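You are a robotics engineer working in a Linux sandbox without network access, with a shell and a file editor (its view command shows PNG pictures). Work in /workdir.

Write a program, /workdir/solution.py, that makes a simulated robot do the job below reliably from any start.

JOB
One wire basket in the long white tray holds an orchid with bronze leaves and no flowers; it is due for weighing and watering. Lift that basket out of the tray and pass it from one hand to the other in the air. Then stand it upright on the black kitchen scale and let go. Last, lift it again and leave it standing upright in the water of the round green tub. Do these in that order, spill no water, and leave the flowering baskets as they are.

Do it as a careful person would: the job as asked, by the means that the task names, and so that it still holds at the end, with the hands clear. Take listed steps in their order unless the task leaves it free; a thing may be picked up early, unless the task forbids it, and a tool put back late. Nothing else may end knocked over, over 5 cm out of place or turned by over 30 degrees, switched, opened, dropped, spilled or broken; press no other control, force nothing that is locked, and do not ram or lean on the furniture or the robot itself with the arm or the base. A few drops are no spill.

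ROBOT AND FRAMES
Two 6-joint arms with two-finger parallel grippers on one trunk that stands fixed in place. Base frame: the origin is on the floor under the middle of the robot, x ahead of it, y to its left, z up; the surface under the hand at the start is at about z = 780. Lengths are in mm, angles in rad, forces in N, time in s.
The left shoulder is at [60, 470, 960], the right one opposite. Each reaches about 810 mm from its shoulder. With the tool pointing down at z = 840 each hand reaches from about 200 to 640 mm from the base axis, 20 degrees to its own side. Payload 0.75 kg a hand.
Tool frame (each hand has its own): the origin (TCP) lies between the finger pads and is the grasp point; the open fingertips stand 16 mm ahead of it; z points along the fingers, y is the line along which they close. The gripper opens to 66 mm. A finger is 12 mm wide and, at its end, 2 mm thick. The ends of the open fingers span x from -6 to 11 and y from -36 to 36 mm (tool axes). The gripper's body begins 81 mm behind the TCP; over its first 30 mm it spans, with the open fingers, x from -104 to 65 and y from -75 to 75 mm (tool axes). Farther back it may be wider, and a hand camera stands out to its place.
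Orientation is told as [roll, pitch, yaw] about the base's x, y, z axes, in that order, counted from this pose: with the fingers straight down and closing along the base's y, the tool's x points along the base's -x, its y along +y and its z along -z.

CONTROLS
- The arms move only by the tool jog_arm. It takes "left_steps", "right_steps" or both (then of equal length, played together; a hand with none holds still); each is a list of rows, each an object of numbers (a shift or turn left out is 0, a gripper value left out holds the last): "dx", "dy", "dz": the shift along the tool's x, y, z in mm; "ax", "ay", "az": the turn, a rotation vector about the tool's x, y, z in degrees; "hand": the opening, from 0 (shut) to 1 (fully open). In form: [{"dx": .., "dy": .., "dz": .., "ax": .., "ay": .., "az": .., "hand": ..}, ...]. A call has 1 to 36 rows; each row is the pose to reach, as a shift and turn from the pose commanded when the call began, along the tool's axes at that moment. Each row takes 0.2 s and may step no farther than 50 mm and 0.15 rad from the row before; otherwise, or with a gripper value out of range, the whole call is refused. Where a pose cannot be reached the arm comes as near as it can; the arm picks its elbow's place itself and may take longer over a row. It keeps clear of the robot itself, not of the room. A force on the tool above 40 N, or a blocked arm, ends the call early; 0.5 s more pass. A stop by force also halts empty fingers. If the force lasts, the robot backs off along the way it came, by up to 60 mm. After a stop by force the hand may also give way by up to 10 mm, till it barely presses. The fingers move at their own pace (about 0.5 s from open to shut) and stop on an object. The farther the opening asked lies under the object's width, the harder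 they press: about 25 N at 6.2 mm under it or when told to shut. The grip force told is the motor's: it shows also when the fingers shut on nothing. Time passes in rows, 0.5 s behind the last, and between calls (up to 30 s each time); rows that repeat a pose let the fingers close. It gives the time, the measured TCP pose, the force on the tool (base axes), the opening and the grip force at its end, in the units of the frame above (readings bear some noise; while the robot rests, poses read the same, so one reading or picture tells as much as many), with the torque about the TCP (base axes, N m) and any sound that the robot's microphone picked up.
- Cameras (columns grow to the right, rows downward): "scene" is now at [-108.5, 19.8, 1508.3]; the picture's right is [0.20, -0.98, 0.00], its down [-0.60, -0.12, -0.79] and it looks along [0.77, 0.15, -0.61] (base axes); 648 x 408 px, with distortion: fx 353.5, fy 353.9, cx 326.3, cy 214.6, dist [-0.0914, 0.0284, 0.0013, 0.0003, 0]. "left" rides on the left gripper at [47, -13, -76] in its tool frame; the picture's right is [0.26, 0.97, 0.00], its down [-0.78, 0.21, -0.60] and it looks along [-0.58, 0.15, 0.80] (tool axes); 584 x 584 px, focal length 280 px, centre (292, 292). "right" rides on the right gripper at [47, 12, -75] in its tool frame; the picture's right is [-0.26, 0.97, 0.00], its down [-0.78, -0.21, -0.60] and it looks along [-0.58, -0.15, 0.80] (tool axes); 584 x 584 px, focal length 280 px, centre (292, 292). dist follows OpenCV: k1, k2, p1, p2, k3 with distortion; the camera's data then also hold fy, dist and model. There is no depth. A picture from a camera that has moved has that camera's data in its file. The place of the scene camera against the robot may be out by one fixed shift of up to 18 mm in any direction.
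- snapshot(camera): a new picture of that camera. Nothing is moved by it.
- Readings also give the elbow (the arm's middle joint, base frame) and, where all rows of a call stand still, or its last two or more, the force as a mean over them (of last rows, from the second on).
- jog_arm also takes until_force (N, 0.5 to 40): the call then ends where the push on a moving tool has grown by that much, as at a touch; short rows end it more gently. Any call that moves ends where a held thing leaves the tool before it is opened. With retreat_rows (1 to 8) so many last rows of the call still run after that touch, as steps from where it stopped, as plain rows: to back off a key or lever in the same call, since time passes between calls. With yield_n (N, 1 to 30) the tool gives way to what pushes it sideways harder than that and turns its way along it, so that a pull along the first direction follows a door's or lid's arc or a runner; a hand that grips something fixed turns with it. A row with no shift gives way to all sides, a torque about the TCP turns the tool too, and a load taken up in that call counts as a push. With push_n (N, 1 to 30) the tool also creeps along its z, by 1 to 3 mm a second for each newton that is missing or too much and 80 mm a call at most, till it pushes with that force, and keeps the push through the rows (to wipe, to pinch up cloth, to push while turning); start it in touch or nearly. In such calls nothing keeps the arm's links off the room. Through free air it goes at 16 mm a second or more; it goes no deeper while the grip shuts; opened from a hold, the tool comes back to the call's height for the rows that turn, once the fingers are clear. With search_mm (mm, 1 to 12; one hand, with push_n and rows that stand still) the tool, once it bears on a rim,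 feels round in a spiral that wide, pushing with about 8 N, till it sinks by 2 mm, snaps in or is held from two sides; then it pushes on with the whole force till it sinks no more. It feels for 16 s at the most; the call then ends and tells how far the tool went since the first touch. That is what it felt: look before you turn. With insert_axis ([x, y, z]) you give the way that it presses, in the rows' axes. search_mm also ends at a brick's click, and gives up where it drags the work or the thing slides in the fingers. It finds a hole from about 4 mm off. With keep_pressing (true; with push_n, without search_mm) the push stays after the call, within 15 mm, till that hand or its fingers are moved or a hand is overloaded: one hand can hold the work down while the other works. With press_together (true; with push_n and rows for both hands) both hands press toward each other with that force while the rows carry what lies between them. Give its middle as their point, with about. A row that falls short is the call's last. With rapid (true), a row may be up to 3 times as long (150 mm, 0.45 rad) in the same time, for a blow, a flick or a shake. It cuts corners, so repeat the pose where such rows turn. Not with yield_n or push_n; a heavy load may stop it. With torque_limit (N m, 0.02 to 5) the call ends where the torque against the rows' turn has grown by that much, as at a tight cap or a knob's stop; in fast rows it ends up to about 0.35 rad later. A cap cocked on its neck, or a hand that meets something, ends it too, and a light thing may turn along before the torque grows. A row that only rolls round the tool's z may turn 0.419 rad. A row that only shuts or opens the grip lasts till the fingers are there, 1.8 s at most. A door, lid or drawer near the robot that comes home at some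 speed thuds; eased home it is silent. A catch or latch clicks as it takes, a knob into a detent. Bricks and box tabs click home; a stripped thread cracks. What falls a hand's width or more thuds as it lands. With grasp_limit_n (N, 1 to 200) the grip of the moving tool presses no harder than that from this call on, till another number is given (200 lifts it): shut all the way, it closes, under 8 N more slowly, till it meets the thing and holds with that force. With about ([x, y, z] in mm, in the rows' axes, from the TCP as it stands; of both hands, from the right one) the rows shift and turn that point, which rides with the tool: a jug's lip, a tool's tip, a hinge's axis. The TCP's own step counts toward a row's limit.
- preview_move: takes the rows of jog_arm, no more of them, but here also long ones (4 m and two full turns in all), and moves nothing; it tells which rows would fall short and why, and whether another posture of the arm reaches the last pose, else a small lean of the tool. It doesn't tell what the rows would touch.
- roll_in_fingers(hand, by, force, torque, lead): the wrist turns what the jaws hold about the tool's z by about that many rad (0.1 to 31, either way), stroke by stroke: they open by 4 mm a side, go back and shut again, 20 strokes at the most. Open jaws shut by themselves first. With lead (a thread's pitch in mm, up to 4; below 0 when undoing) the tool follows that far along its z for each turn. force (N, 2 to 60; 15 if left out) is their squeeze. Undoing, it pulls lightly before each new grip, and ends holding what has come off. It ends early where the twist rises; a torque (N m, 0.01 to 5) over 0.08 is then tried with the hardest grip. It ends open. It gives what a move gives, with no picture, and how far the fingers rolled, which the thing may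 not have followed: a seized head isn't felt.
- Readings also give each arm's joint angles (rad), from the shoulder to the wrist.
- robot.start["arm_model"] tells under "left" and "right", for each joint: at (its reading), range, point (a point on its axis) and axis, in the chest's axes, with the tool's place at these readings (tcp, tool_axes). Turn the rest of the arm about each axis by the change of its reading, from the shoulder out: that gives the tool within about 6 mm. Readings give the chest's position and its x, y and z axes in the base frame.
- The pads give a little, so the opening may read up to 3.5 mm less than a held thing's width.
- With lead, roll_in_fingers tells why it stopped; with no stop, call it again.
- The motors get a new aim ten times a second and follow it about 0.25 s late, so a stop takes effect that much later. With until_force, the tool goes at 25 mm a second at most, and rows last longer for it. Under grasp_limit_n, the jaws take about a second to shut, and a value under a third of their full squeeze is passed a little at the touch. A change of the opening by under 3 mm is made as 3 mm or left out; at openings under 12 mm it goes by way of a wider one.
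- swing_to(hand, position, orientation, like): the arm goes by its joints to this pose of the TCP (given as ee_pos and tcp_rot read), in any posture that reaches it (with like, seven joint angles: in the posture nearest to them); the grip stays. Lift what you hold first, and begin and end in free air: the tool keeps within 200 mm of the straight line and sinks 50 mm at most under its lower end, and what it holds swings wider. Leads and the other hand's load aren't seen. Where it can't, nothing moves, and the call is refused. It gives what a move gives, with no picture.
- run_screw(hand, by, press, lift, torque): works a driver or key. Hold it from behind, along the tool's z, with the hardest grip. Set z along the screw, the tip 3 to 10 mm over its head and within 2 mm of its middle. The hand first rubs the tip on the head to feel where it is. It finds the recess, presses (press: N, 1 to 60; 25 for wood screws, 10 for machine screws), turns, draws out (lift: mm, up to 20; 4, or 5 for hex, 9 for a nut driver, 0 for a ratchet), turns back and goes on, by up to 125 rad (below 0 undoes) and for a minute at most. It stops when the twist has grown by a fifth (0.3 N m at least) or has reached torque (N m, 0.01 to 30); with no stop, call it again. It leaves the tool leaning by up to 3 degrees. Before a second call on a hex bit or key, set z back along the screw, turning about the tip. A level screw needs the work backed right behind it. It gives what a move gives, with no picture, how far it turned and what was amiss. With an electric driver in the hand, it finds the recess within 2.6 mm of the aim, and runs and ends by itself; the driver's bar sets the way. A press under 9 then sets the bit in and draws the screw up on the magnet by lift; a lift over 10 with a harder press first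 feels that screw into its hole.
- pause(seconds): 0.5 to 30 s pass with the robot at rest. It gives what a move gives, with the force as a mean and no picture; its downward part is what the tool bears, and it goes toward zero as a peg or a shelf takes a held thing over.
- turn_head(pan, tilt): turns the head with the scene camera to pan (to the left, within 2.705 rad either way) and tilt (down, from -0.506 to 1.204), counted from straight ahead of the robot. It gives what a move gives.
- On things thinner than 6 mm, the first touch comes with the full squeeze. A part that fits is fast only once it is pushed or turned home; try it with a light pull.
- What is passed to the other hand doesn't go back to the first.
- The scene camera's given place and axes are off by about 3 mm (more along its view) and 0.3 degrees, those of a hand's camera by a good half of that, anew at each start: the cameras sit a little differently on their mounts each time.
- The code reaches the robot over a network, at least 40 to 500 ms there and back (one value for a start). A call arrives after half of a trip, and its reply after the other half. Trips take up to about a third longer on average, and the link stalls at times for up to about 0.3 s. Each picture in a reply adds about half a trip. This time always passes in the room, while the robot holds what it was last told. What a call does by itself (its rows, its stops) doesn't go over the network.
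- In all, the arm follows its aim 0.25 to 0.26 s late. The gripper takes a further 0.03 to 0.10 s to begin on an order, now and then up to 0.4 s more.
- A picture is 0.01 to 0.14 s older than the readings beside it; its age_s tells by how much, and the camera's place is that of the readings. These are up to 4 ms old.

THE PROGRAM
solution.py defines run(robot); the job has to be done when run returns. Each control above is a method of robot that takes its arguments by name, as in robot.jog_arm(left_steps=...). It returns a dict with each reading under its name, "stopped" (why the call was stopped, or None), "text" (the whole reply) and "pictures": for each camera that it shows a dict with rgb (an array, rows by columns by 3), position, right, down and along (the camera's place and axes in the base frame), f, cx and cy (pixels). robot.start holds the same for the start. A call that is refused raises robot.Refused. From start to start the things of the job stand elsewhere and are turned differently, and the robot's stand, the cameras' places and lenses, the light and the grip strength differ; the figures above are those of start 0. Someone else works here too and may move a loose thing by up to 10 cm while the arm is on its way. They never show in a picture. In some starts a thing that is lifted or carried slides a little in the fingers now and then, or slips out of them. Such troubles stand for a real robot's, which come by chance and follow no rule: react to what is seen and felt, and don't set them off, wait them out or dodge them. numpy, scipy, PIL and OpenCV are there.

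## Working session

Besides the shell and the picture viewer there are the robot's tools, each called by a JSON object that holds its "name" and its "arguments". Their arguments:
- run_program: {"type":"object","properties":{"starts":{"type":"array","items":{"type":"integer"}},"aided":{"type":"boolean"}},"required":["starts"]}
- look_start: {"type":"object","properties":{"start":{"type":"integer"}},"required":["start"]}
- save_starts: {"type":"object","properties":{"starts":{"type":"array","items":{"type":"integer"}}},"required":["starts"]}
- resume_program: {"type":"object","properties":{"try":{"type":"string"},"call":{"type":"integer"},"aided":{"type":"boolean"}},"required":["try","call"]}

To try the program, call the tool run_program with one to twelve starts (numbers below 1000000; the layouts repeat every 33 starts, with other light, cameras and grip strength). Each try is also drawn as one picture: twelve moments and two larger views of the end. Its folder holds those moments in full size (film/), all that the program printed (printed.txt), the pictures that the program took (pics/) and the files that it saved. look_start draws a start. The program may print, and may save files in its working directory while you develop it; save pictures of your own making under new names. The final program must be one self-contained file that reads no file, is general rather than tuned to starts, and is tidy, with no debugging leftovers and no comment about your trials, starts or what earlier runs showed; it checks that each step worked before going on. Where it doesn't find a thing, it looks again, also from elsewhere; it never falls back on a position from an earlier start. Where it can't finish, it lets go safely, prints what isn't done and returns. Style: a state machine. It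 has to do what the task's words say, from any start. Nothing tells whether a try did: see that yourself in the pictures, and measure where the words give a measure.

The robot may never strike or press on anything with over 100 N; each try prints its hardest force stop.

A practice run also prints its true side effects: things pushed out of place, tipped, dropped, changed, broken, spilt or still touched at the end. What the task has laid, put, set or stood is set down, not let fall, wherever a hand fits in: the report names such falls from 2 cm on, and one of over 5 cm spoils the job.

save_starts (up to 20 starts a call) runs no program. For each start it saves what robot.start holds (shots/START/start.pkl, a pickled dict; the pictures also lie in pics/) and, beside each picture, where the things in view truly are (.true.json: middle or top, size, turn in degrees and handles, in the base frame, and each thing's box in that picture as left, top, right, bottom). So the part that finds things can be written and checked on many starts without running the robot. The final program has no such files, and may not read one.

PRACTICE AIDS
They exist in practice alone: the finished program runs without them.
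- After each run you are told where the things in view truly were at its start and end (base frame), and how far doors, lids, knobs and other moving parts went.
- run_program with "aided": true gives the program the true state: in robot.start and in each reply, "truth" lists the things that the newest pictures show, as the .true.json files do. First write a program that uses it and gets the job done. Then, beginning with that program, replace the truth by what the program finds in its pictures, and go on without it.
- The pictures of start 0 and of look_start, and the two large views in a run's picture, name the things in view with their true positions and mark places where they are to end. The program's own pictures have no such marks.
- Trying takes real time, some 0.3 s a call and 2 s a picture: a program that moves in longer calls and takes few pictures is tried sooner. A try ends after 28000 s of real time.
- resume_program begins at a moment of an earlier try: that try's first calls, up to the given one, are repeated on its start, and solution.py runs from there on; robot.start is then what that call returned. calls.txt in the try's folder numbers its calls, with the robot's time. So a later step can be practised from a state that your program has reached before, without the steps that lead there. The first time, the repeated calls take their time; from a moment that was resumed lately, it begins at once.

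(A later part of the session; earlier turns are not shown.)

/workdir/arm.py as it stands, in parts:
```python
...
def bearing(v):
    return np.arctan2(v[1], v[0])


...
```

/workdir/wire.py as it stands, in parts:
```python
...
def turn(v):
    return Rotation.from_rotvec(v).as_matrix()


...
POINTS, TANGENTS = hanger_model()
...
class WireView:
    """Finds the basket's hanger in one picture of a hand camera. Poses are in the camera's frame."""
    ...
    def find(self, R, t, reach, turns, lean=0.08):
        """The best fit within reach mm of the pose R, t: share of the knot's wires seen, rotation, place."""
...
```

```bash
cd /workdir && ls -la && cat wire.py && cat arm.py
```

```text
total 140020
drwxr-xr-x  8 agent agent     4096 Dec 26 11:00 .
drwxr-xr-x 22 root  root      4096 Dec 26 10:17 ..
drwxr-xr-x  2 agent agent     4096 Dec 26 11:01 __pycache__
-rw-r--r--  1 agent agent     6853 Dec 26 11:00 arm.py
-rw-r--r--  1 agent agent 71647101 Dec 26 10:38 ba.pkl
-rw-r--r--  1 agent agent     5505 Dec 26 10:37 ba.py
-rw-r--r--  1 agent agent 71647496 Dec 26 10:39 ba2.pkl
-rw-r--r--  1 agent agent     4067 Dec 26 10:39 ba2.py
-rw-r--r--  1 agent agent     3430 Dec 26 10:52 exp.py
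-rw-r--r--  1 agent agent     2038 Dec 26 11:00 exp2.py
-rw-r--r--  1 agent agent     2662 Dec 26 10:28 kin.py
drwxr-xr-x  2 agent agent     4096 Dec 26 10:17 pics
drwxr-xr-x  9 agent agent     4096 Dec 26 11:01 runs
drwxr-xr-x 22 agent agent     4096 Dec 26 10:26 shots
-rw-r--r--  1 agent agent      834 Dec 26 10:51 show.py
-rw-r--r--  1 agent agent     2905 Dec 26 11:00 solution.py
drwxr-xr-x  3 agent agent     4096 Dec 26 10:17 start0
drwxr-xr-x  2 agent agent     4096 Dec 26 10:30 v
-rw-r--r--  1 agent agent     8172 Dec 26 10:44 wire.py
import cv2
import numpy as np
from scipy.interpolate import CubicSpline
from scipy.ndimage import map_coordinates
from scipy.spatial.transform import Rotation


def turn(v):
    return Rotation.from_rotvec(v).as_matrix()


def rotvec(R):
    return Rotation.from_matrix(R).as_rotvec()


def unit(v):
    return v / np.linalg.norm(v, axis=-1, keepdims=True)


WIRE = 2.6


def hanger_model():
    """Points and tangents along the ring, the four loops and the four hanger wires."""
    a = np.linspace(0, 2 * np.pi, 27)
    curves = [np.c_[12.2 * np.cos(a) - 0.3, 0.7 - 2.6 * np.cos(a), 22.2 + 12.5 * np.sin(a)]]
    a = np.linspace(-2.2, 2.2, 16)
    out = 15.7 + 12.2 * np.cos(a) + 1.65 * np.sin(a)
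    up = 5.9 - 2.6 * np.cos(a) + 7.75 * np.sin(a)
    levels = [-150, -120, -90, -60, -35, -18, -6]
    z = np.linspace(-140, -14, 22)
    spread = CubicSpline(levels, [61.0, 56.6, 45.9, 31.6, 18.0, 9.5, 4.9])(z)
    lean = np.outer(CubicSpline(levels, [9.1, 8.2, 7.2, 5.2, 2.9, 1.55, 0.7])(z), [-0.3, 1])
    for c, s in ((1, 0), (0, 1), (-1, 0), (0, -1)):
        curves.append(np.c_[out * c, out * s, up])
        curves.append(np.c_[np.outer(spread, [c, s]) + lean, z])
    return (np.vstack([(c[1:] + c[:-1]) / 2 for c in curves]),
            unit(np.vstack([c[1:] - c[:-1] for c in curves])))


POINTS, TANGENTS = hanger_model()
KNOT = POINTS[:, 2] > -55
MARGIN = 110


class WireView:
    """Finds the basket's hanger in one picture of a hand camera. Poses are in the camera's frame."""

    def __init__(self, pic):
        self.f, self.centre = pic['f'], np.array([pic['cx'], pic['cy']])
        white = pic['rgb'].min(axis=2).astype(np.float32)
        self.grey = cv2.GaussianBlur(np.log(white + 20), (0, 0), 0.7)
        grain = np.abs(self.grey - cv2.GaussianBlur(self.grey, (0, 0), 2.5))
        self.noise = 0.05 + 4 * cv2.medianBlur(np.clip(grain * 1000, 0, 255).astype(np.uint8), 41) / 1000
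        self.size = np.array(white.shape[::-1])

    def pixels(self, P):
        return P[..., :2] / np.maximum(P[..., 2:], 5) * self.f + self.centre

    def outline(self, R, t):
        """Pixels, normals and widths of the model's wires, and which of them can be seen."""
        P = POINTS @ R.T + t
        u = self.pixels(P)
        d = (self.pixels(P + 0.1 * TANGENTS @ R.T) - u) * P[:, 2:] / (0.1 * self.f)
        seen = (np.linalg.norm(d, axis=1) > 0.3) & (P[:, 2] > 25) & (u > 4).all(1) & (u < self.size - 5).all(1)
        d = unit(d + 1e-9)
        return u, np.c_[-d[:, 1], d[:, 0]], WIRE * self.f / np.maximum(P[:, 2], 25), seen

    @staticmethod
    def evidence(left, middle, right, noise):
        """0 to 1: how clearly a line stands out, lighter or darker than both its sides."""
        line = middle - 0.75 * np.maximum(left, right) - 0.25 * np.minimum(left, right)
        line = np.maximum(line, 0)
        return line ** 2 / (line ** 2 + noise ** 2)

    def line_maps(self, width):
        """Half-size maps of line evidence for eight directions."""
        maps = []
        for a in np.arange(8) * np.pi / 8:
            n = np.array([np.cos(a), np.sin(a)])
            y, x = np.mgrid[-7:8, -7:8]
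            kernel = np.exp(-0.5 * ((x * n[0] + y * n[1]) / (0.2 * width + 0.2)) ** 2 - 0.5 * ((y * n[0] - x * n[1]) / 2.2) ** 2)
            g = cv2.filter2D(self.grey, -1, (kernel / kernel.sum()).astype(np.float32))
            sides = [cv2.warpAffine(g, np.c_[np.eye(2), s * n * (width / 2 + 2)], tuple(self.size),
                                    borderMode=cv2.BORDER_REPLICATE) for s in (-1, 1)]
            e = self.evidence(sides[0], g, sides[1], self.noise).astype(np.float32)
            e = cv2.GaussianBlur(cv2.dilate(e, np.ones((3, 3))), (0, 0), 1.5)
            maps.append(cv2.resize(e - cv2.blur(e, (41, 41)), None, fx=0.5, fy=0.5, interpolation=cv2.INTER_AREA))
        return maps

    def slide(self, maps, R, t, span):
        """Shifts the knot by up to 2 * span pixels to where it matches best: votes, rotation, place."""
        u, n, _, seen = self.outline(R, t)
        use = seen & KNOT
        bins = np.round(np.arctan2(n[use, 1], n[use, 0]) / (np.pi / 8)).astype(int) % 8
        votes = np.zeros((2 * span + 1,) * 2, np.float32)
        for b, (x, y) in zip(bins, (u[use] / 2).astype(int) + MARGIN - span):
            votes += maps[b, y:y + 2 * span + 1, x:x + 2 * span + 1]
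        _, best, _, (x, y) = cv2.minMaxLoc(votes)
        return best, R, t + np.array([x - span, y - span, 0]) * 2 * t[2] / self.f

    def match(self, R, t, search):
        """For each model point the nearest wire across it: pixel, normal, evidence and whether it is in view."""
        u, n, w, seen = self.outline(R, t)
        shifts = np.arange(-search, search + 0.01, 0.33)

        def grey(off):
            p = u[:, None] + n[:, None] * (shifts + off[:, None])[..., None]
            return map_coordinates(self.grey, [p[..., 1], p[..., 0]], order=1, mode='nearest')

        noise = map_coordinates(self.noise, [u[:, 1], u[:, 0]], order=0, mode='nearest')[:, None]
        middle = (grey(-0.3 * w) + grey(0 * w) + grey(0.3 * w)) / 3
        left, right = grey(-w / 2 - 1.8), grey(w / 2 + 1.8)
        e = self.evidence(left, middle, right, noise)
        peak = e * np.abs(2 * middle - left - right) * np.exp(-0.5 * (shifts / search) ** 2)
        j = peak.argmax(1)
        return u + n * shifts[j][:, None], n, e[np.arange(len(j)), j] * seen, seen

    def refine(self, R, t, up, lean, searches):
        """Fits the pose to the wires. The basket's axis is expected within about lean rad of up."""
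        for search in searches:
            q, n, e, _ = self.match(R, t, search)
            for _ in range(3):
                arm = POINTS @ R.T
                P = arm + t
                depth = np.maximum(P[:, 2:], 5)
                miss = ((self.pixels(P) - q) * n).sum(1)
                g = np.c_[n, -(n * P[:, :2] / depth).sum(1)] * self.f / depth
                J = np.c_[np.cross(arm, g), g]
                w = e ** 2 / (1 + (2.5 * miss / search) ** 2)
                A, b = J.T @ (J * w[:, None]) + np.diag([50.0] * 3 + [0.01] * 3), -J.T @ (w * miss)
                A[:3, :3] += (np.eye(3) - np.outer(up, up)) * (2.5 / lean) ** 2
                b[:3] += np.cross(R[:, 2], up) * (2.5 / lean) ** 2
                x = np.linalg.solve(A, b)
                R, t = turn(x[:3]) @ R, t + x[3:]
        return self.rate(R, t) + (R, t)

    def rate(self, R, t):
        """How much wire the pose explains, with overlapping wires counted once, and the share seen of the knot."""
        u, n, e, seen = self.match(R, t, 0.7)
        close = np.exp(-((u[:, None] - u) ** 2).sum(-1) / (4 * self.f / np.linalg.norm(t)) ** 2) * (n @ n.T) ** 2
        weight = seen * np.where(KNOT, 1, 0.6) / close.sum(1)
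        return (weight * (e - 0.2)).sum(), (weight * e)[KNOT].sum() / max(weight[KNOT].sum(), 25)

    def find(self, R, t, reach, turns, lean=0.08):
        """The best fit within reach mm of the pose R, t: share of the knot's wires seen, rotation, place."""
        if t[2] < 30:
            return 0.0, R, t
        up, best = R[:, 2], lambda fit: fit[0]
        maps = np.pad(self.line_maps(WIRE * self.f / t[2]), ((0, 0), (MARGIN, MARGIN), (MARGIN, MARGIN)))
        steps = int(min(reach / np.linalg.norm(t), 0.35) / 0.07 + 0.5)
        scales = np.exp(0.07 * np.arange(-steps, steps + 1))
        span = int(np.clip(reach * self.f / t[2] / 2, 6, MARGIN))
        turned = [R @ turn([0, 0, a]) for a in turns]
        t = max((self.slide(maps, Rt, t * s, span) for Rt in turned for s in scales), key=best)[2]
        fits = []
        for Rt in turned:
            _, Rc, tc = max((self.slide(maps, turn(unit(t) * roll) @ Rt, t * s, 6)
                             for roll in (-lean, 0, lean) for s in (0.9, 0.95, 1, 1.05, 1.1)), key=best)
            fits.append(self.refine(Rc, tc, up, lean, (5, 4, 3, 2)))
        for _ in range(2):
            _, _, R, t = max(fits, key=best)
            fits += [self.refine(R @ turn([0, 0, quarter * np.pi / 2 + a]), t, up, lean, (5, 3, 2, 1.5))
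                     for quarter in range(4) for a in (-0.15, 0, 0.15)]
        return max(fits, key=best)[1:]
from wire import *

UP = np.array([0.0, 0.0, 1.0])
TOOL_DOWN = np.diag([-1.0, 1.0, -1.0])
WAIST, SHOULDER, ELBOW = 0, 1, 3
HAND_LENGTH = 200.0


def level(heading, dip=0.0):
    """Tool axes with the fingers pointing along a heading, closing sideways, the camera below them."""
    return turn(UP * heading) @ turn([0, dip - np.pi / 2, 0]) @ TOOL_DOWN


def bearing(v):
    return np.arctan2(v[1], v[0])


def wrap(angle, period=2 * np.pi):
    return (angle + period / 2) % period - period / 2


class Trouble(Exception):
    """A step did not work out."""


class Arm:
    """Moves one arm along joint paths and leads each joint by the lag that its friction causes."""

    def __init__(self, bot, side):
        self.bot, self.side = bot, side
        model = bot.now['arm_model'][side]
        self.zero, self.limits = np.array(model['at']), np.array(model['range'])
        chest = np.array(bot.now['chest position'])
        self.points, self.axes = np.array(model['point']) + chest, np.array(model['axis'])
        self.tool = np.array(model['tcp']) + chest, np.array(model['tool_axes']).T
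        self.shoulder = self.points[SHOULDER]
        self.lag = {1: np.radians([-0.1, 0.6, 0, 0.1, 0, 0.2, 0]), -1: np.radians([0.1, 2.0, 0, 0.8, 0, 0.5, 0])}
        self.aim = self.pose()
        self.aim_joints = self.joints()

    def joints(self):
        return np.array(self.bot.now[self.side + '_joint angles'])

    def pose(self):
        R = Rotation.from_euler('xyz', self.bot.now[self.side + '_tcp_rot']).as_matrix() @ TOOL_DOWN
        return np.array(self.bot.now[self.side + '_ee_pos']), R

    def gap(self):
        return self.bot.now[self.side + '_finger_gap']

    def forward(self, q):
        """The tool's place and axes at joint angles q, and the Jacobian."""
        R, t, points, axes = np.eye(3), np.zeros(3), [], []
        for point, axis, Rj in zip(self.points, self.axes, turn(self.axes * (q - self.zero)[:, None])):
            points.append(R @ point + t)
            axes.append(R @ axis)
            R, t = R @ Rj, t + R @ (point - Rj @ point)
        p = R @ self.tool[0] + t
        return p, R @ self.tool[1], np.vstack([np.cross(axes, p - points).T, HAND_LENGTH * np.array(axes).T])

    def inverse(self, p, R, q):
        """Joint angles near q for a pose, or None where the arm does not reach it."""
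        for _ in range(150):
            pq, Rq, J = self.forward(q)
            miss = np.r_[p - pq, HAND_LENGTH * rotvec(R @ Rq.T)]
            if np.linalg.norm(miss) < 0.03:
                return q
            step = J.T @ np.linalg.solve(J @ J.T + 30 * np.eye(6), miss)
            q = np.clip(q + step * min(1, 0.25 / np.abs(step).max()), *self.limits.T)
        return q if np.linalg.norm(miss) < 1 else None

    def posture(self, p, R):
        """Joint angles for a level pose, with the elbow up and the forearm unflipped."""
        waist = bearing(p - self.shoulder) * self.axes[WAIST][2]
        return self.inverse(p, R, np.array([waist, 0.2, 0, 2, 0, -0.7, 0]))

    def swing(self, p, R):
        """Goes by the joints to a level pose, through free air."""
        q = self.posture(p, R)
        if q is None:
            raise Trouble(f'the {self.side} hand cannot reach {p.round()}')
        angles = Rotation.from_matrix(R @ TOOL_DOWN.T @ turn([0, 1e-4, 0])).as_euler('xyz')
        self.bot.call('swing_to', hand=self.side, position=p.tolist(), orientation=angles.tolist(), like=q.tolist())
        self.aim, self.aim_joints = (p, R), q
        if self.bot.now['stopped']:
            self.aim, self.aim_joints = self.pose(), self.joints()
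            raise Trouble(self.bot.now['stopped'])

    def follow(self, path, learn=True, **options):
        """Plays a list of joint angles, about one a row."""
        lead = self.joints() - self.aim_joints
        way = np.zeros(7)
        aims, last = [], self.joints()
        for q in path:
            moving = np.abs(q - last) > 0.0006
            way[moving] = np.sign(q - last)[moving]
            last = np.where(moving, q, last)
            goal = q - np.where(way > 0, self.lag[1], np.where(way < 0, self.lag[-1], lead))
            before = aims[-1] if aims else self.aim_joints
            (p0, R0, _), (p1, R1, _) = self.forward(before), self.forward(goal)
            parts = int(max(np.linalg.norm(p1 - p0) / 42, np.linalg.norm(rotvec(R1 @ R0.T)) / 0.12, np.abs(goal - before).max() / 0.2)) + 1
            aims += [before + (goal - before) * (k + 1) / parts for k in range(parts)]
        aims += aims[-1:] * 2
        for first in range(0, len(aims), 36):
            self.play(aims[first:first + 36], options)
        if learn:
            lag = self.joints() - self.aim_joints
            for s in (1, -1):
                self.lag[s] = np.where(way == s, np.clip(lag, -0.07, 0.07), self.lag[s])
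            self.lag[1], self.lag[-1] = np.minimum(self.lag[1], lag), np.maximum(self.lag[-1], lag)

    def play(self, aims, options):
        p0, R0 = self.aim
        rows = []
        for q in aims:
            p, R, _ = self.forward(q)
            values = np.r_[R0.T @ (p - p0), np.degrees(rotvec(R0.T @ R))]
            rows.append(dict(zip(('dx', 'dy', 'dz', 'ax', 'ay', 'az'), values.tolist())))
        self.bot.call('jog_arm', **{self.side + '_steps': rows}, **options)
        self.aim, self.aim_joints = (p, R), aims[-1]
        if self.bot.now['stopped'] or 'out of reach' in self.bot.now['text']:
            self.aim, self.aim_joints = self.pose(), self.joints()
            raise Trouble(self.bot.now['stopped'] or f'the {self.side} hand fell short')

    def through(self, poses, **options):
        """Moves the tool through a list of closely spaced poses."""
        path = [self.joints()]
        for p, R in poses:
            path.append(self.inverse(p, R, path[-1]))
            if path[-1] is None:
                raise Trouble(f'the {self.side} hand cannot reach {p.round()}')
        self.follow(path[1:], **options)

    def move(self, p, R, step=30.0, within=None, **options):
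        """Moves the tool along a straight line, gently at both ends, and trims it to within so many mm."""
        for _ in range(5 if within else 1):
            p0, R0, _ = self.forward(self.joints())
            w = rotvec(R @ R0.T)
            n = int(1.4 * max(np.linalg.norm(p - p0), 250 * np.linalg.norm(w)) / step) + 1
            shares = (1 - np.cos(np.pi * np.arange(1, n + 1) / n)) / 2
            self.through([(p0 + (p - p0) * s, turn(w * s) @ R0) for s in shares], **options)
            if within and np.linalg.norm(self.pose()[0] - p) < within:
                break

    def grip(self, opening, **options):
        self.bot.call('jog_arm', **{self.side + '_steps': [{'hand': opening}] * 3}, **options)
        if self.bot.now['stopped']:
            self.aim, self.aim_joints = self.pose(), self.joints()
```

```bash
cd /workdir && cat exp2.py && cat solution.py && cat show.py && cat runs/006_start18/printed.txt && ls runs/006_start18 runs/006_start18/film runs/006_start18/pics
```

```text
import pickle
from arm import *
np.set_printoptions(precision=1,suppress=True,linewidth=160)
class Bot:
    def __init__(s,robot):
        s.robot=robot;s.now=dict(robot.start);s.log=[];s.moves=[];s.truth=robot.start.get('truth')
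        s.L=Arm(s,'left');s.R=Arm(s,'right')
    def call(s,name,**kw):
        o=getattr(s.robot,name)(**kw);s.now.update(o)
        s.moves.append((name,kw,{a:b for a,b in o.items() if a not in('pictures','truth')}))
        if o['stopped'] or 'sound' in o['text']: print('!!',o['stopped'],[l for l in o['text'].split('\n') if 'sound' in l])
        return o
    def snap(s,cam,tag=''):
        o=s.robot.snapshot(camera=cam);s.truth=o.get('truth')
        s.log.append(dict(cam=cam,tag=tag,pic=o['pictures'][cam],truth=s.truth,r={a:b for a,b in s.now.items() if a not in('pictures','truth')}))
        return o['pictures'][cam]
    def thing(s,n): return [t for t in s.truth if t['name']==n][0]
    def tb(s,tag=''):
        s.snap('scene',tag)
        try: b=s.thing('bronze wing basket')
        except IndexError: return
        print('TRUE',tag,b['handles'][0],b['centre'],'yaw',b['yaw']+45,'tilt',b['tilt'],b['foot_top_z'][0],'gaps',s.L.gap(),s.R.gap());return b
    def see(s,A,p,yaw,reach=30,turns=(-.2,0,.2),tag=''):
        pic=s.snap(A.side,tag);Rc=np.array([pic['right'],pic['down'],pic['along']])
        sc,R,t=WireView(pic).find(Rc@turn([0,0,yaw]),Rc@(p-pic['position']),reach,turns)
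        s.log[-1]['fit']=(sc,R,t);s.log[-1]['prior']=(p,yaw)
        Rw=Rc.T@R;pw=Rc.T@t+pic['position'];tp,tR=A.pose()
        print('see',A.side,tag,'%.2f'%sc,pw,'in tool',tR.T@(pw-tp),'yaw %.0f'%np.degrees(bearing(Rw[:,0])),'up',Rw[:2,2]*57.3)
        return pw,bearing(Rw[:,0])
    def diag(s,A,tag,p=None):
        print(tag,s.now['time'],A.pose()[0],'' if p is None else A.pose()[0]-p,'q',np.degrees(A.joints())[[1,3,4,5]],'lag',np.degrees(A.joints()-A.aim_joints)[[0,1,3,4,5,6]],'F',np.array(s.now[A.side+'_contact_force']),A.gap())
    def save(s): pickle.dump((s.log,s.moves),open('log.pkl','wb'))
import sys;sys.path.insert(0,'/workdir')
from exp2 import *
rad=np.radians
def run(robot):
    B=Bot(robot)
    try: job(B)
    finally: B.save()
def setdown(B,A,z_pred,tag):
    p,R=A.pose();p=p.copy();R=level(bearing(R[:,2]))
    for dz in np.arange(20,-26,-7.5):
        p[2]=z_pred+dz
        q=A.inverse(p,R,A.joints())
        if dz==20: A.move(p,R,step=15);lag=A.joints()-A.aim_joints
        else: A.play([q-lag]*3,{})
        B.diag(A,f'{tag} {dz}',p);B.tb()
def job(B):
    L,Rt=B.L,B.R
    b=B.thing('bronze wing basket');k=np.array(b['handles'][0]);yaw=rad(b['yaw']+45)
    pan=np.array(B.thing('kitchen scale pan')['top']);tub=np.array(B.thing('soak tub')['top'])
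    h0=bearing(k-L.shoulder)
    h=h0+np.clip(wrap(yaw+np.pi/4-h0,np.pi/2),-.35,.35);print('head',np.degrees([h0,h,yaw]))
    R=level(h,rad(-5));u=level(h)[:,2]
    L.swing(k-160*u+40*UP,R)
    Rt.swing(np.array([400,-200,1130.]),level(rad(60)))
    for back in (110,50,0,0):
        p=k-back*u-15*UP
        L.move(p,R,within=1.5 if back==0 else None);B.diag(L,'L',p)
        k,yaw=B.see(L,k,yaw,40,tag=f'back{back}')
    L.grip(0);B.tb('shut')
    q=L.joints();p0,R0=L.pose();poses=[]
    while not poses or poses[-1][0][2]<p0[2]+105:
        q=q.copy();q[ELBOW]-=.03
        p,Rq,_=L.forward(q);poses.append((p+HAND_LENGTH*(R[:,2]-Rq[:,2]),R))
    L.through(poses);B.diag(L,'lifted',poses[-1][0]);B.tb('lifted')
    B.see(L,L.pose()[0]+13*UP,h+np.pi/4,15,rad(np.arange(0,180,15)),'lifted')
    w=poses[-1][0]-HAND_LENGTH*R[:,2]
    hs=np.linspace(h,-np.pi/2,int((h+np.pi/2)/.06)+1)
    L.through([(w+HAND_LENGTH*level(a,rad(-5))[:,2],level(a,rad(-5))) for a in hs]);B.diag(L,'yawed');B.tb('yawed')
    H=np.array([420,20,1100.]);R=level(-np.pi/2,rad(-5))
    p=L.pose()[0];p1=p+(H-p)*.2
    L.move(p1,R,step=15);B.diag(L,'part',p1)
    L.move(H,R,step=20);B.diag(L,'there',H);B.tb('there')
    k=H+13*UP;yaw=np.pi/4
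    R=level(np.pi/2);u=R[:,2]
    for i,back in enumerate((130,70,30,-8,-8)):
        p=k-back*u-43*UP
        Rt.move(p,R,within=1.5 if back<0 else None);B.diag(Rt,'R',p)
        k,yaw=B.see(Rt,k,yaw,50,rad(np.arange(0,180,15)) if i==0 else (-.2,0,.2),tag=f'back{back}')
    B.tb('around');B.snap('left','around')
    Rt.grip(0);B.tb('both');B.snap('left','both')
    L.grip(1);B.tb('left open')
    p,R=L.pose();L.move(p-130*R[:,2],R,step=20);B.tb('left away')
    L.move(np.array([400,330,1120.]),level(rad(-50)))
    k,yaw=B.see(Rt,k,yaw,30,tag='held');off=k-Rt.pose()[0]
    R=level(bearing(pan-Rt.shoulder));off=R@Rt.pose()[1].T@off
    Rt.move(pan+(223+60)*UP-off,R,step=20);B.tb('over scale')
    k,yaw=B.see(Rt,Rt.pose()[0]+off,bearing(R[:,2])+np.pi/4,30,rad(np.arange(0,180,15)),tag='over scale');off=k-Rt.pose()[0]
    setdown(B,Rt,798+223-off[2],'scale')
    Rt.grip(1);B.tb('let go')
    p,R=Rt.pose();Rt.move(p-90*R[:,2]+15*UP,R,step=20);B.tb('away')
    k,yaw=B.see(Rt,p+off,yaw,40,tag='away')
import sys;sys.path.insert(0,'/workdir')
from wire import *
import pickle
log,moves=pickle.load(open(f'runs/{sys.argv[1]}/log.pkl','rb'))
idx=[int(a) for a in sys.argv[2:]]
print([(i,l['cam'][0],l['tag']) for i,l in enumerate(log)])
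ims=[]
for i in idx:
    l=log[i];im=l['pic']['rgb'][:,:,::-1].copy()
    if 'fit' in l:
        sc,R,t=l['fit'];P=POINTS@R.T+t;u=P[:,:2]/P[:,2:]*l['pic']['f']+292
        for x,y in u: cv2.circle(im,(int(x+.5),int(y+.5)),1,(0,0,255),-1)
    if l['cam']!='scene': im=im[::-1,::-1].copy()
    else: im=np.pad(im[:,32:616],((88,88),(0,0),(0,0)))
    cv2.putText(im,f"{i} {l['cam']} {l['tag']}",(5,20),0,.6,(0,255,255),2);ims.append(im)
n=3 if len(ims)!=4 else 2
while len(ims)%n and len(ims)>n: ims.append(ims[0]*0)
cv2.imwrite('v/a.png',np.vstack([np.hstack(ims[i:i+n]) for i in range(0,len(ims),n)]))
head [  -8.1    6.  -129. ]
L 9.9 [684.3 353.9 995. ] [-0.3 -0.6  3. ] q [ 34.8  95.8  31.2 -50.8] lag [ 0.2  0.2  0.8  0.1  0.5 -0.2] F [-13.    2.4   5.1] 66.0
see left back110 0.86 [792.4 382.1 995.8] in tool [  9.2  17.1 110. ] yaw -128 up [-0.1  2.2]
L 12.7 [742.3 377.4 980.1] [-0.3  0.5 -0.7] q [ 44.1  80.8  28.3 -43.9] lag [ 0.1  0.3  0.9 -0.  -0.1  0.5] F [-18.    3.4   3.5] 66.0
see left back50 0.84 [794.1 381.8 998.5] in tool [-13.7  -1.1  53.4] yaw -127 up [-0.1  2.5]
L 15.3 [795.1 381.8 982.6] [ 1.   0.  -0.9] q [ 53.3  61.7  31.5 -34.3] lag [ 0.1  0.6  0.5 -0.4  0.1  0.6] F [-22.3   3.    3.7] 66.0
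see left back0 0.85 [794.7 380.  999.8] in tool [-17.2  -1.7   1. ] yaw -127 up [0.7 3. ]
L 20.2 [794.8 379.5 983.7] [ 0.1 -0.5 -1.1] q [ 53.2  61.5  32.9 -34.6] lag [ 0.2  2.6 -0.3  0.4  0.2 -0.3] F [ 6.4 -0.6 -4.8] 66.0
see left back0 0.81 [ 796.1  380.3 1001. ] in tool [-17.1   0.6   2.9] yaw -126 up [-0.   2.7]
TRUE shut [793.0, 370.0, 1007.0] [801.0, 367.0, 914.0] yaw -133.0 tilt 0 784.0 gaps 20.5 66.0
lifted 27.0 [ 822.7  373.9 1080.2] [  1.   -0.3 -16.2] q [ 53.7  40.4  67.  -19.3] lag [ 0.1  3.1  1.4 -0.5  0.1  1.1] F [-4.5 -1.3 -7.7] 20.0
TRUE lifted [821.0, 366.0, 1102.0] [827.0, 367.0, 1009.0] yaw -132.0 tilt 2 876.0 gaps 20.0 66.0
see left lifted 0.42 [ 848.6  388.3 1120.6] in tool [-38.8  11.2  29.7] yaw 176 up [ 3.7 -3.4]
yawed 37.3 [ 624.5  154.7 1085.4]  q [ 53.5  39.6 -85.8 -78.6] lag [-0.1  3.4 -0.1 -0.9  0.2  0.4] F [-4.5  0.5 -9.8] 15.9
TRUE yawed [615.0, 139.0, 1089.0] [614.0, 160.0, 997.0] yaw 132.0 tilt 18 858.0 gaps 15.9 66.0
part 39.9 [ 581.7  125.8 1084.4] [-1.9 -2.  -3.9] q [ 43.7  59.2 -82.  -76.4] lag [ 0.   3.5  0.2 -1.3 -0.   0.7] F [27.8 -6.1 -8.2] 15.9
there 43.9 [ 420.4   22.4 1104.2] [0.4 2.4 4.2] q [ 21.9  94.2 -67.3 -61.7] lag [-0.1  2.9  0.7 -0.5  0.  -0.3] F [16.7 -9.2 -6.9] 15.9
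TRUE there [408.0, 8.0, 1111.0] [411.0, 24.0, 1019.0] yaw 133.0 tilt 15 878.0 gaps 15.9 66.0
R 46.9 [ 418.3 -110.1 1073.4] [-1.7 -0.1  3.4] q [ 15.8 106.3 -76.6 -70.1] lag [ 0.   0.1  0.8 -0.   0.4  0.1] F [-14.8  -6.4   1.3] 66.0
see right back130 0.55 [ 401.5   -5.7 1110.2] in tool [-36.5  16.2 104.5] yaw 79 up [ 5.2 -0.8]
R 49.4 [ 400.9  -76.3 1066.3] [-0.6 -0.6 -0.9] q [ 16.6 106.6 -73.3 -66. ] lag [-0.1  0.4 -0.  -0.6 -0.3 -0.1] F [ 2.5 -1.4  4.2] 66.0
see right back70 0.45 [ 400.5  -13.4 1103.5] in tool [-37.3  -0.5  62.9] yaw 77 up [ 5.1 -0.9]
R 51.8 [ 402.7  -42.9 1061.2] [2.2 0.5 0.7] q [ 19.8 102.6 -70.5 -62. ] lag [-0.2  0.6  0.3 -0.8 -0.1  0.4] F [-12.4 -10.4   0.4] 66.0
see right back30 0.40 [ 402.4   12.9 1119.1] in tool [-57.9   0.3  55.8] yaw 48 up [-4.7 -1.4]
R 60.0 [ 403.6   20.6 1076.6] [ 1.2 -0.3  0.5] q [ 24.9  90.9 -69.6 -54.6] lag [-0.2  2.6  0.8 -0.6 -0.1 -0.2] F [ 0.2 -0.6 -8.8] 66.0
see right back-8 0.18 [ 456.9   74.7 1109.7] in tool [-32.9 -53.3  54.2] yaw 58 up [-2.  -0.1]
!! stopped in row 5 (left hand): the force on the tool passed its limit at 40 N (the readings are from after the stop) (hand on the other arm); the commanded pose is now the measured one []
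Traceback (most recent call last):
  File "solution.py", line 6, in run
    try: job(B)
         ~~~^^^
  File "solution.py", line 47, in job
    Rt.move(p,R,within=1.5 if back<0 else None);B.diag(Rt,'R',p)
    ~~~~~~~^^^^^^^^^^^^^^^^^^^^^^^^^^^^^^^^^^^^
  File "/workdir/arm.py", line 141, in move
    self.through([(p0 + (p - p0) * s, turn(w * s) @ R0) for s in shares], **options)
    ~~~~~~~~~~~~^^^^^^^^^^^^^^^^^^^^^^^^^^^^^^^^^^^^^^^^^^^^^^^^^^^^^^^^^^^^^^^^^^^^
  File "/workdir/arm.py", line 132, in through
    self.follow(path[1:], **options)
    ~~~~~~~~~~~^^^^^^^^^^^^^^^^^^^^^
  File "/workdir/arm.py", line 105, in follow
    self.play(aims[first:first + 36], options)
    ~~~~~~~~~^^^^^^^^^^^^^^^^^^^^^^^^^^^^^^^^^
  File "/workdir/arm.py", line 123, in play
    raise Trouble(self.bot.now['stopped'] or f'the {self.side} hand fell short')
arm.Trouble: stopped in row 5 (left hand): the force on the tool passed its limit at 40 N (the readings are from after the stop) (hand on the other arm); the commanded pose is now the measured one
runs/006_start18:
calls.txt
film
film.png
log.pkl
pics
printed.txt
solution.py

runs/006_start18/film:
00_0s.png
01_8s.png
02_13s.png
03_23s.png
04_27s.png
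05_36s.png
06_38s.png
07_44s.png
08_44s.png
09_55s.png
10_60s.png
11_63s.png

runs/006_start18/pics:
000_left.json
000_left.png
000_right.json
000_right.png
000_scene.json
000_scene.png
005_left.json
005_left.png
007_left.json
007_left.png
010_left.json
010_left.png
015_left.json
015_left.png
017_scene.json
017_scene.png
019_scene.json
019_scene.png
020_left.json
020_left.png
024_scene.json
024_scene.png
028_scene.json
028_scene.png
030_right.json
030_right.png
033_right.json
033_right.png
035_right.json
035_right.png
043_right.json
043_right.png
```

```bash
cd /workdir && python3 show.py 006_start18 3 4 5 6 7 8 9 10 12; cat runs/006_start18/calls.txt | cut -c1-200
```

```text
[(0, 'l', 'back110'), (1, 'l', 'back50'), (2, 'l', 'back0'), (3, 'l', 'back0'), (4, 's', 'shut'), (5, 's', 'lifted'), (6, 'l', 'lifted'), (7, 's', 'yawed'), (8, 's', 'there'), (9, 'r', 'back130'), (10, 'r', 'back70'), (11, 'r', 'back30'), (12, 'r', 'back-8')]
1 4.0 s swing_to
2 7.9 s swing_to
3 9.9 s jog_arm
4 10.2 s snapshot
5 12.7 s jog_arm
6 12.9 s snapshot
7 15.3 s jog_arm
8 15.6 s snapshot
9 17.5 s jog_arm
10 18.9 s jog_arm
11 20.2 s jog_arm
12 20.5 s snapshot
13 22.8 s jog_arm
14 23.1 s snapshot
15 27.0 s jog_arm
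16 27.3 s snapshot
17 27.6 s snapshot
18 36.3 s jog_arm
19 37.3 s jog_arm
20 37.5 s snapshot
21 39.9 s jog_arm
22 43.9 s jog_arm
23 44.2 s snapshot
24 46.9 s jog_arm
25 47.2 s snapshot
26 49.4 s jog_arm
27 49.7 s snapshot
28 51.8 s jog_arm
29 52.1 s snapshot
30 54.6 s jog_arm
31 55.9 s jog_arm
32 57.3 s jog_arm
33 58.7 s jog_arm
34 60.0 s jog_arm
35 60.3 s snapshot
36 62.6 s jog_arm
```

View /workdir/v/a.png

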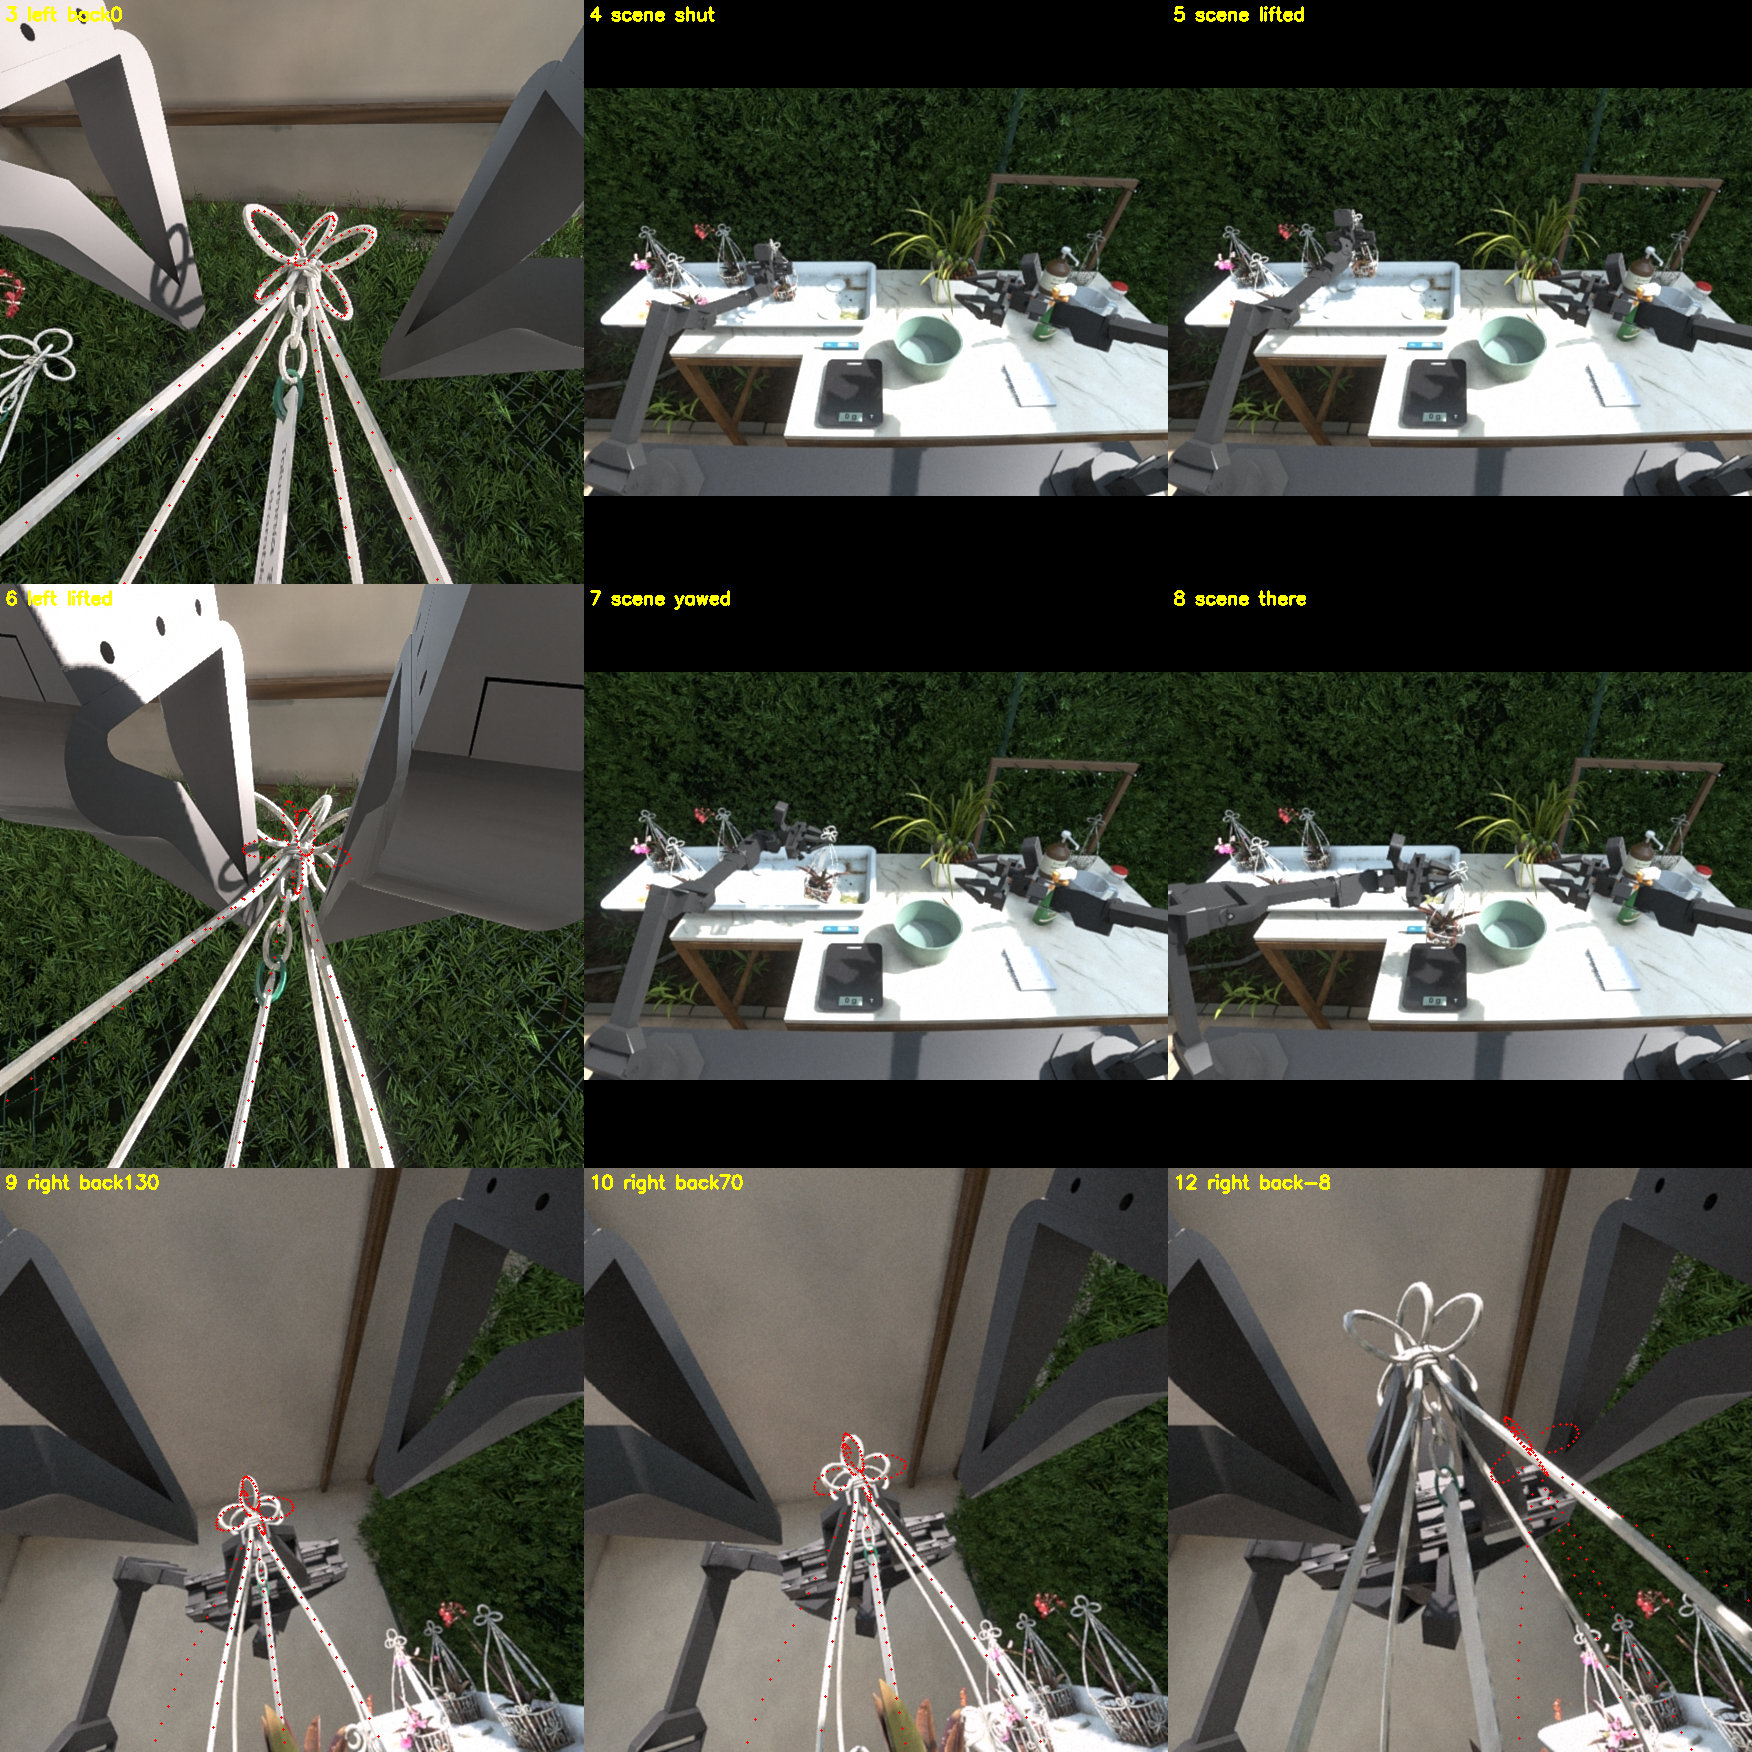

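```bash
cd /workdir && cat > /tmp/t2.py <<'E'
import sys;sys.path.insert(0,'/workdir')
from arm import *
import pickle
np.set_printoptions(precision=1,suppress=True)
log,moves=pickle.load(open('runs/006_start18/log.pkl','rb'))
ims=[]
for i in (9,10,11,12):
    l=log[i];pic=l['pic'];Rc=np.array([pic['right'],pic['down'],pic['along']])
    V=WireView(pic);best=None
    for tilt in (0.15,0.3):
        R0=turn([tilt,0,0])
        f=V.find(Rc@R0,Rc@(np.array([400,-8,1105.])-pic['position']),40,np.radians(np.arange(0,180,15)),0.2)
        if best is None or f[0]>best[0]:best=f
    sc,R,t=best;Rw=Rc.T@R;pw=Rc.T@t+pic['position']
    print(i,round(sc,2),pw,np.degrees(bearing(Rw[:,0])),Rw[:,2]*57.3,l['r']['left_ee_pos'],l['r']['left_tcp_rot'])
    im=pic['rgb'][:,:,::-1].copy();im=cv2.resize(im,None,fx=3,fy=3,interpolation=cv2.INTER_CUBIC)
    P=POINTS@R.T+t;u=(P[:,:2]/P[:,2:]*280+292)*3+1
    k=(t[:2]/t[2]*280+292)*3
    for x,y in u: cv2.circle(im,(int(x),int(y)),2,(0,0,255),-1)
    x,y=int(k[0]),int(k[1])-80
    ims.append(im[y-300:y+300,x-220:x+220][::-1,::-1])
cv2.imwrite('v/a.png',np.hstack(ims))
E
python3 /tmp/t2.py
```

```text
9 0.73 [ 401.2    4.1 1113.4] 133.55701216757353 [ -1.6 -14.8  55.3] [420.0, 22.5, 1104.5] [3.03, -1.471, 1.693]
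10 0.68 [ 401.4    6.4 1114. ] 133.91262530695911 [ -1.6 -14.7  55.4] [419.4, 22.6, 1104.8] [3.028, -1.472, 1.695]
11 0.71 [ 401.7    5.7 1113.8] 133.9222972088396 [ -1.6 -15.1  55.3] [419.2, 22.7, 1105.2] [3.024, -1.471, 1.697]
12 0.59 [ 401.1    8.  1117.1] 135.65272571154503 [ -1.8 -16.1  55. ] [418.6, 22.7, 1106.6] [3.002, -1.469, 1.721]
```

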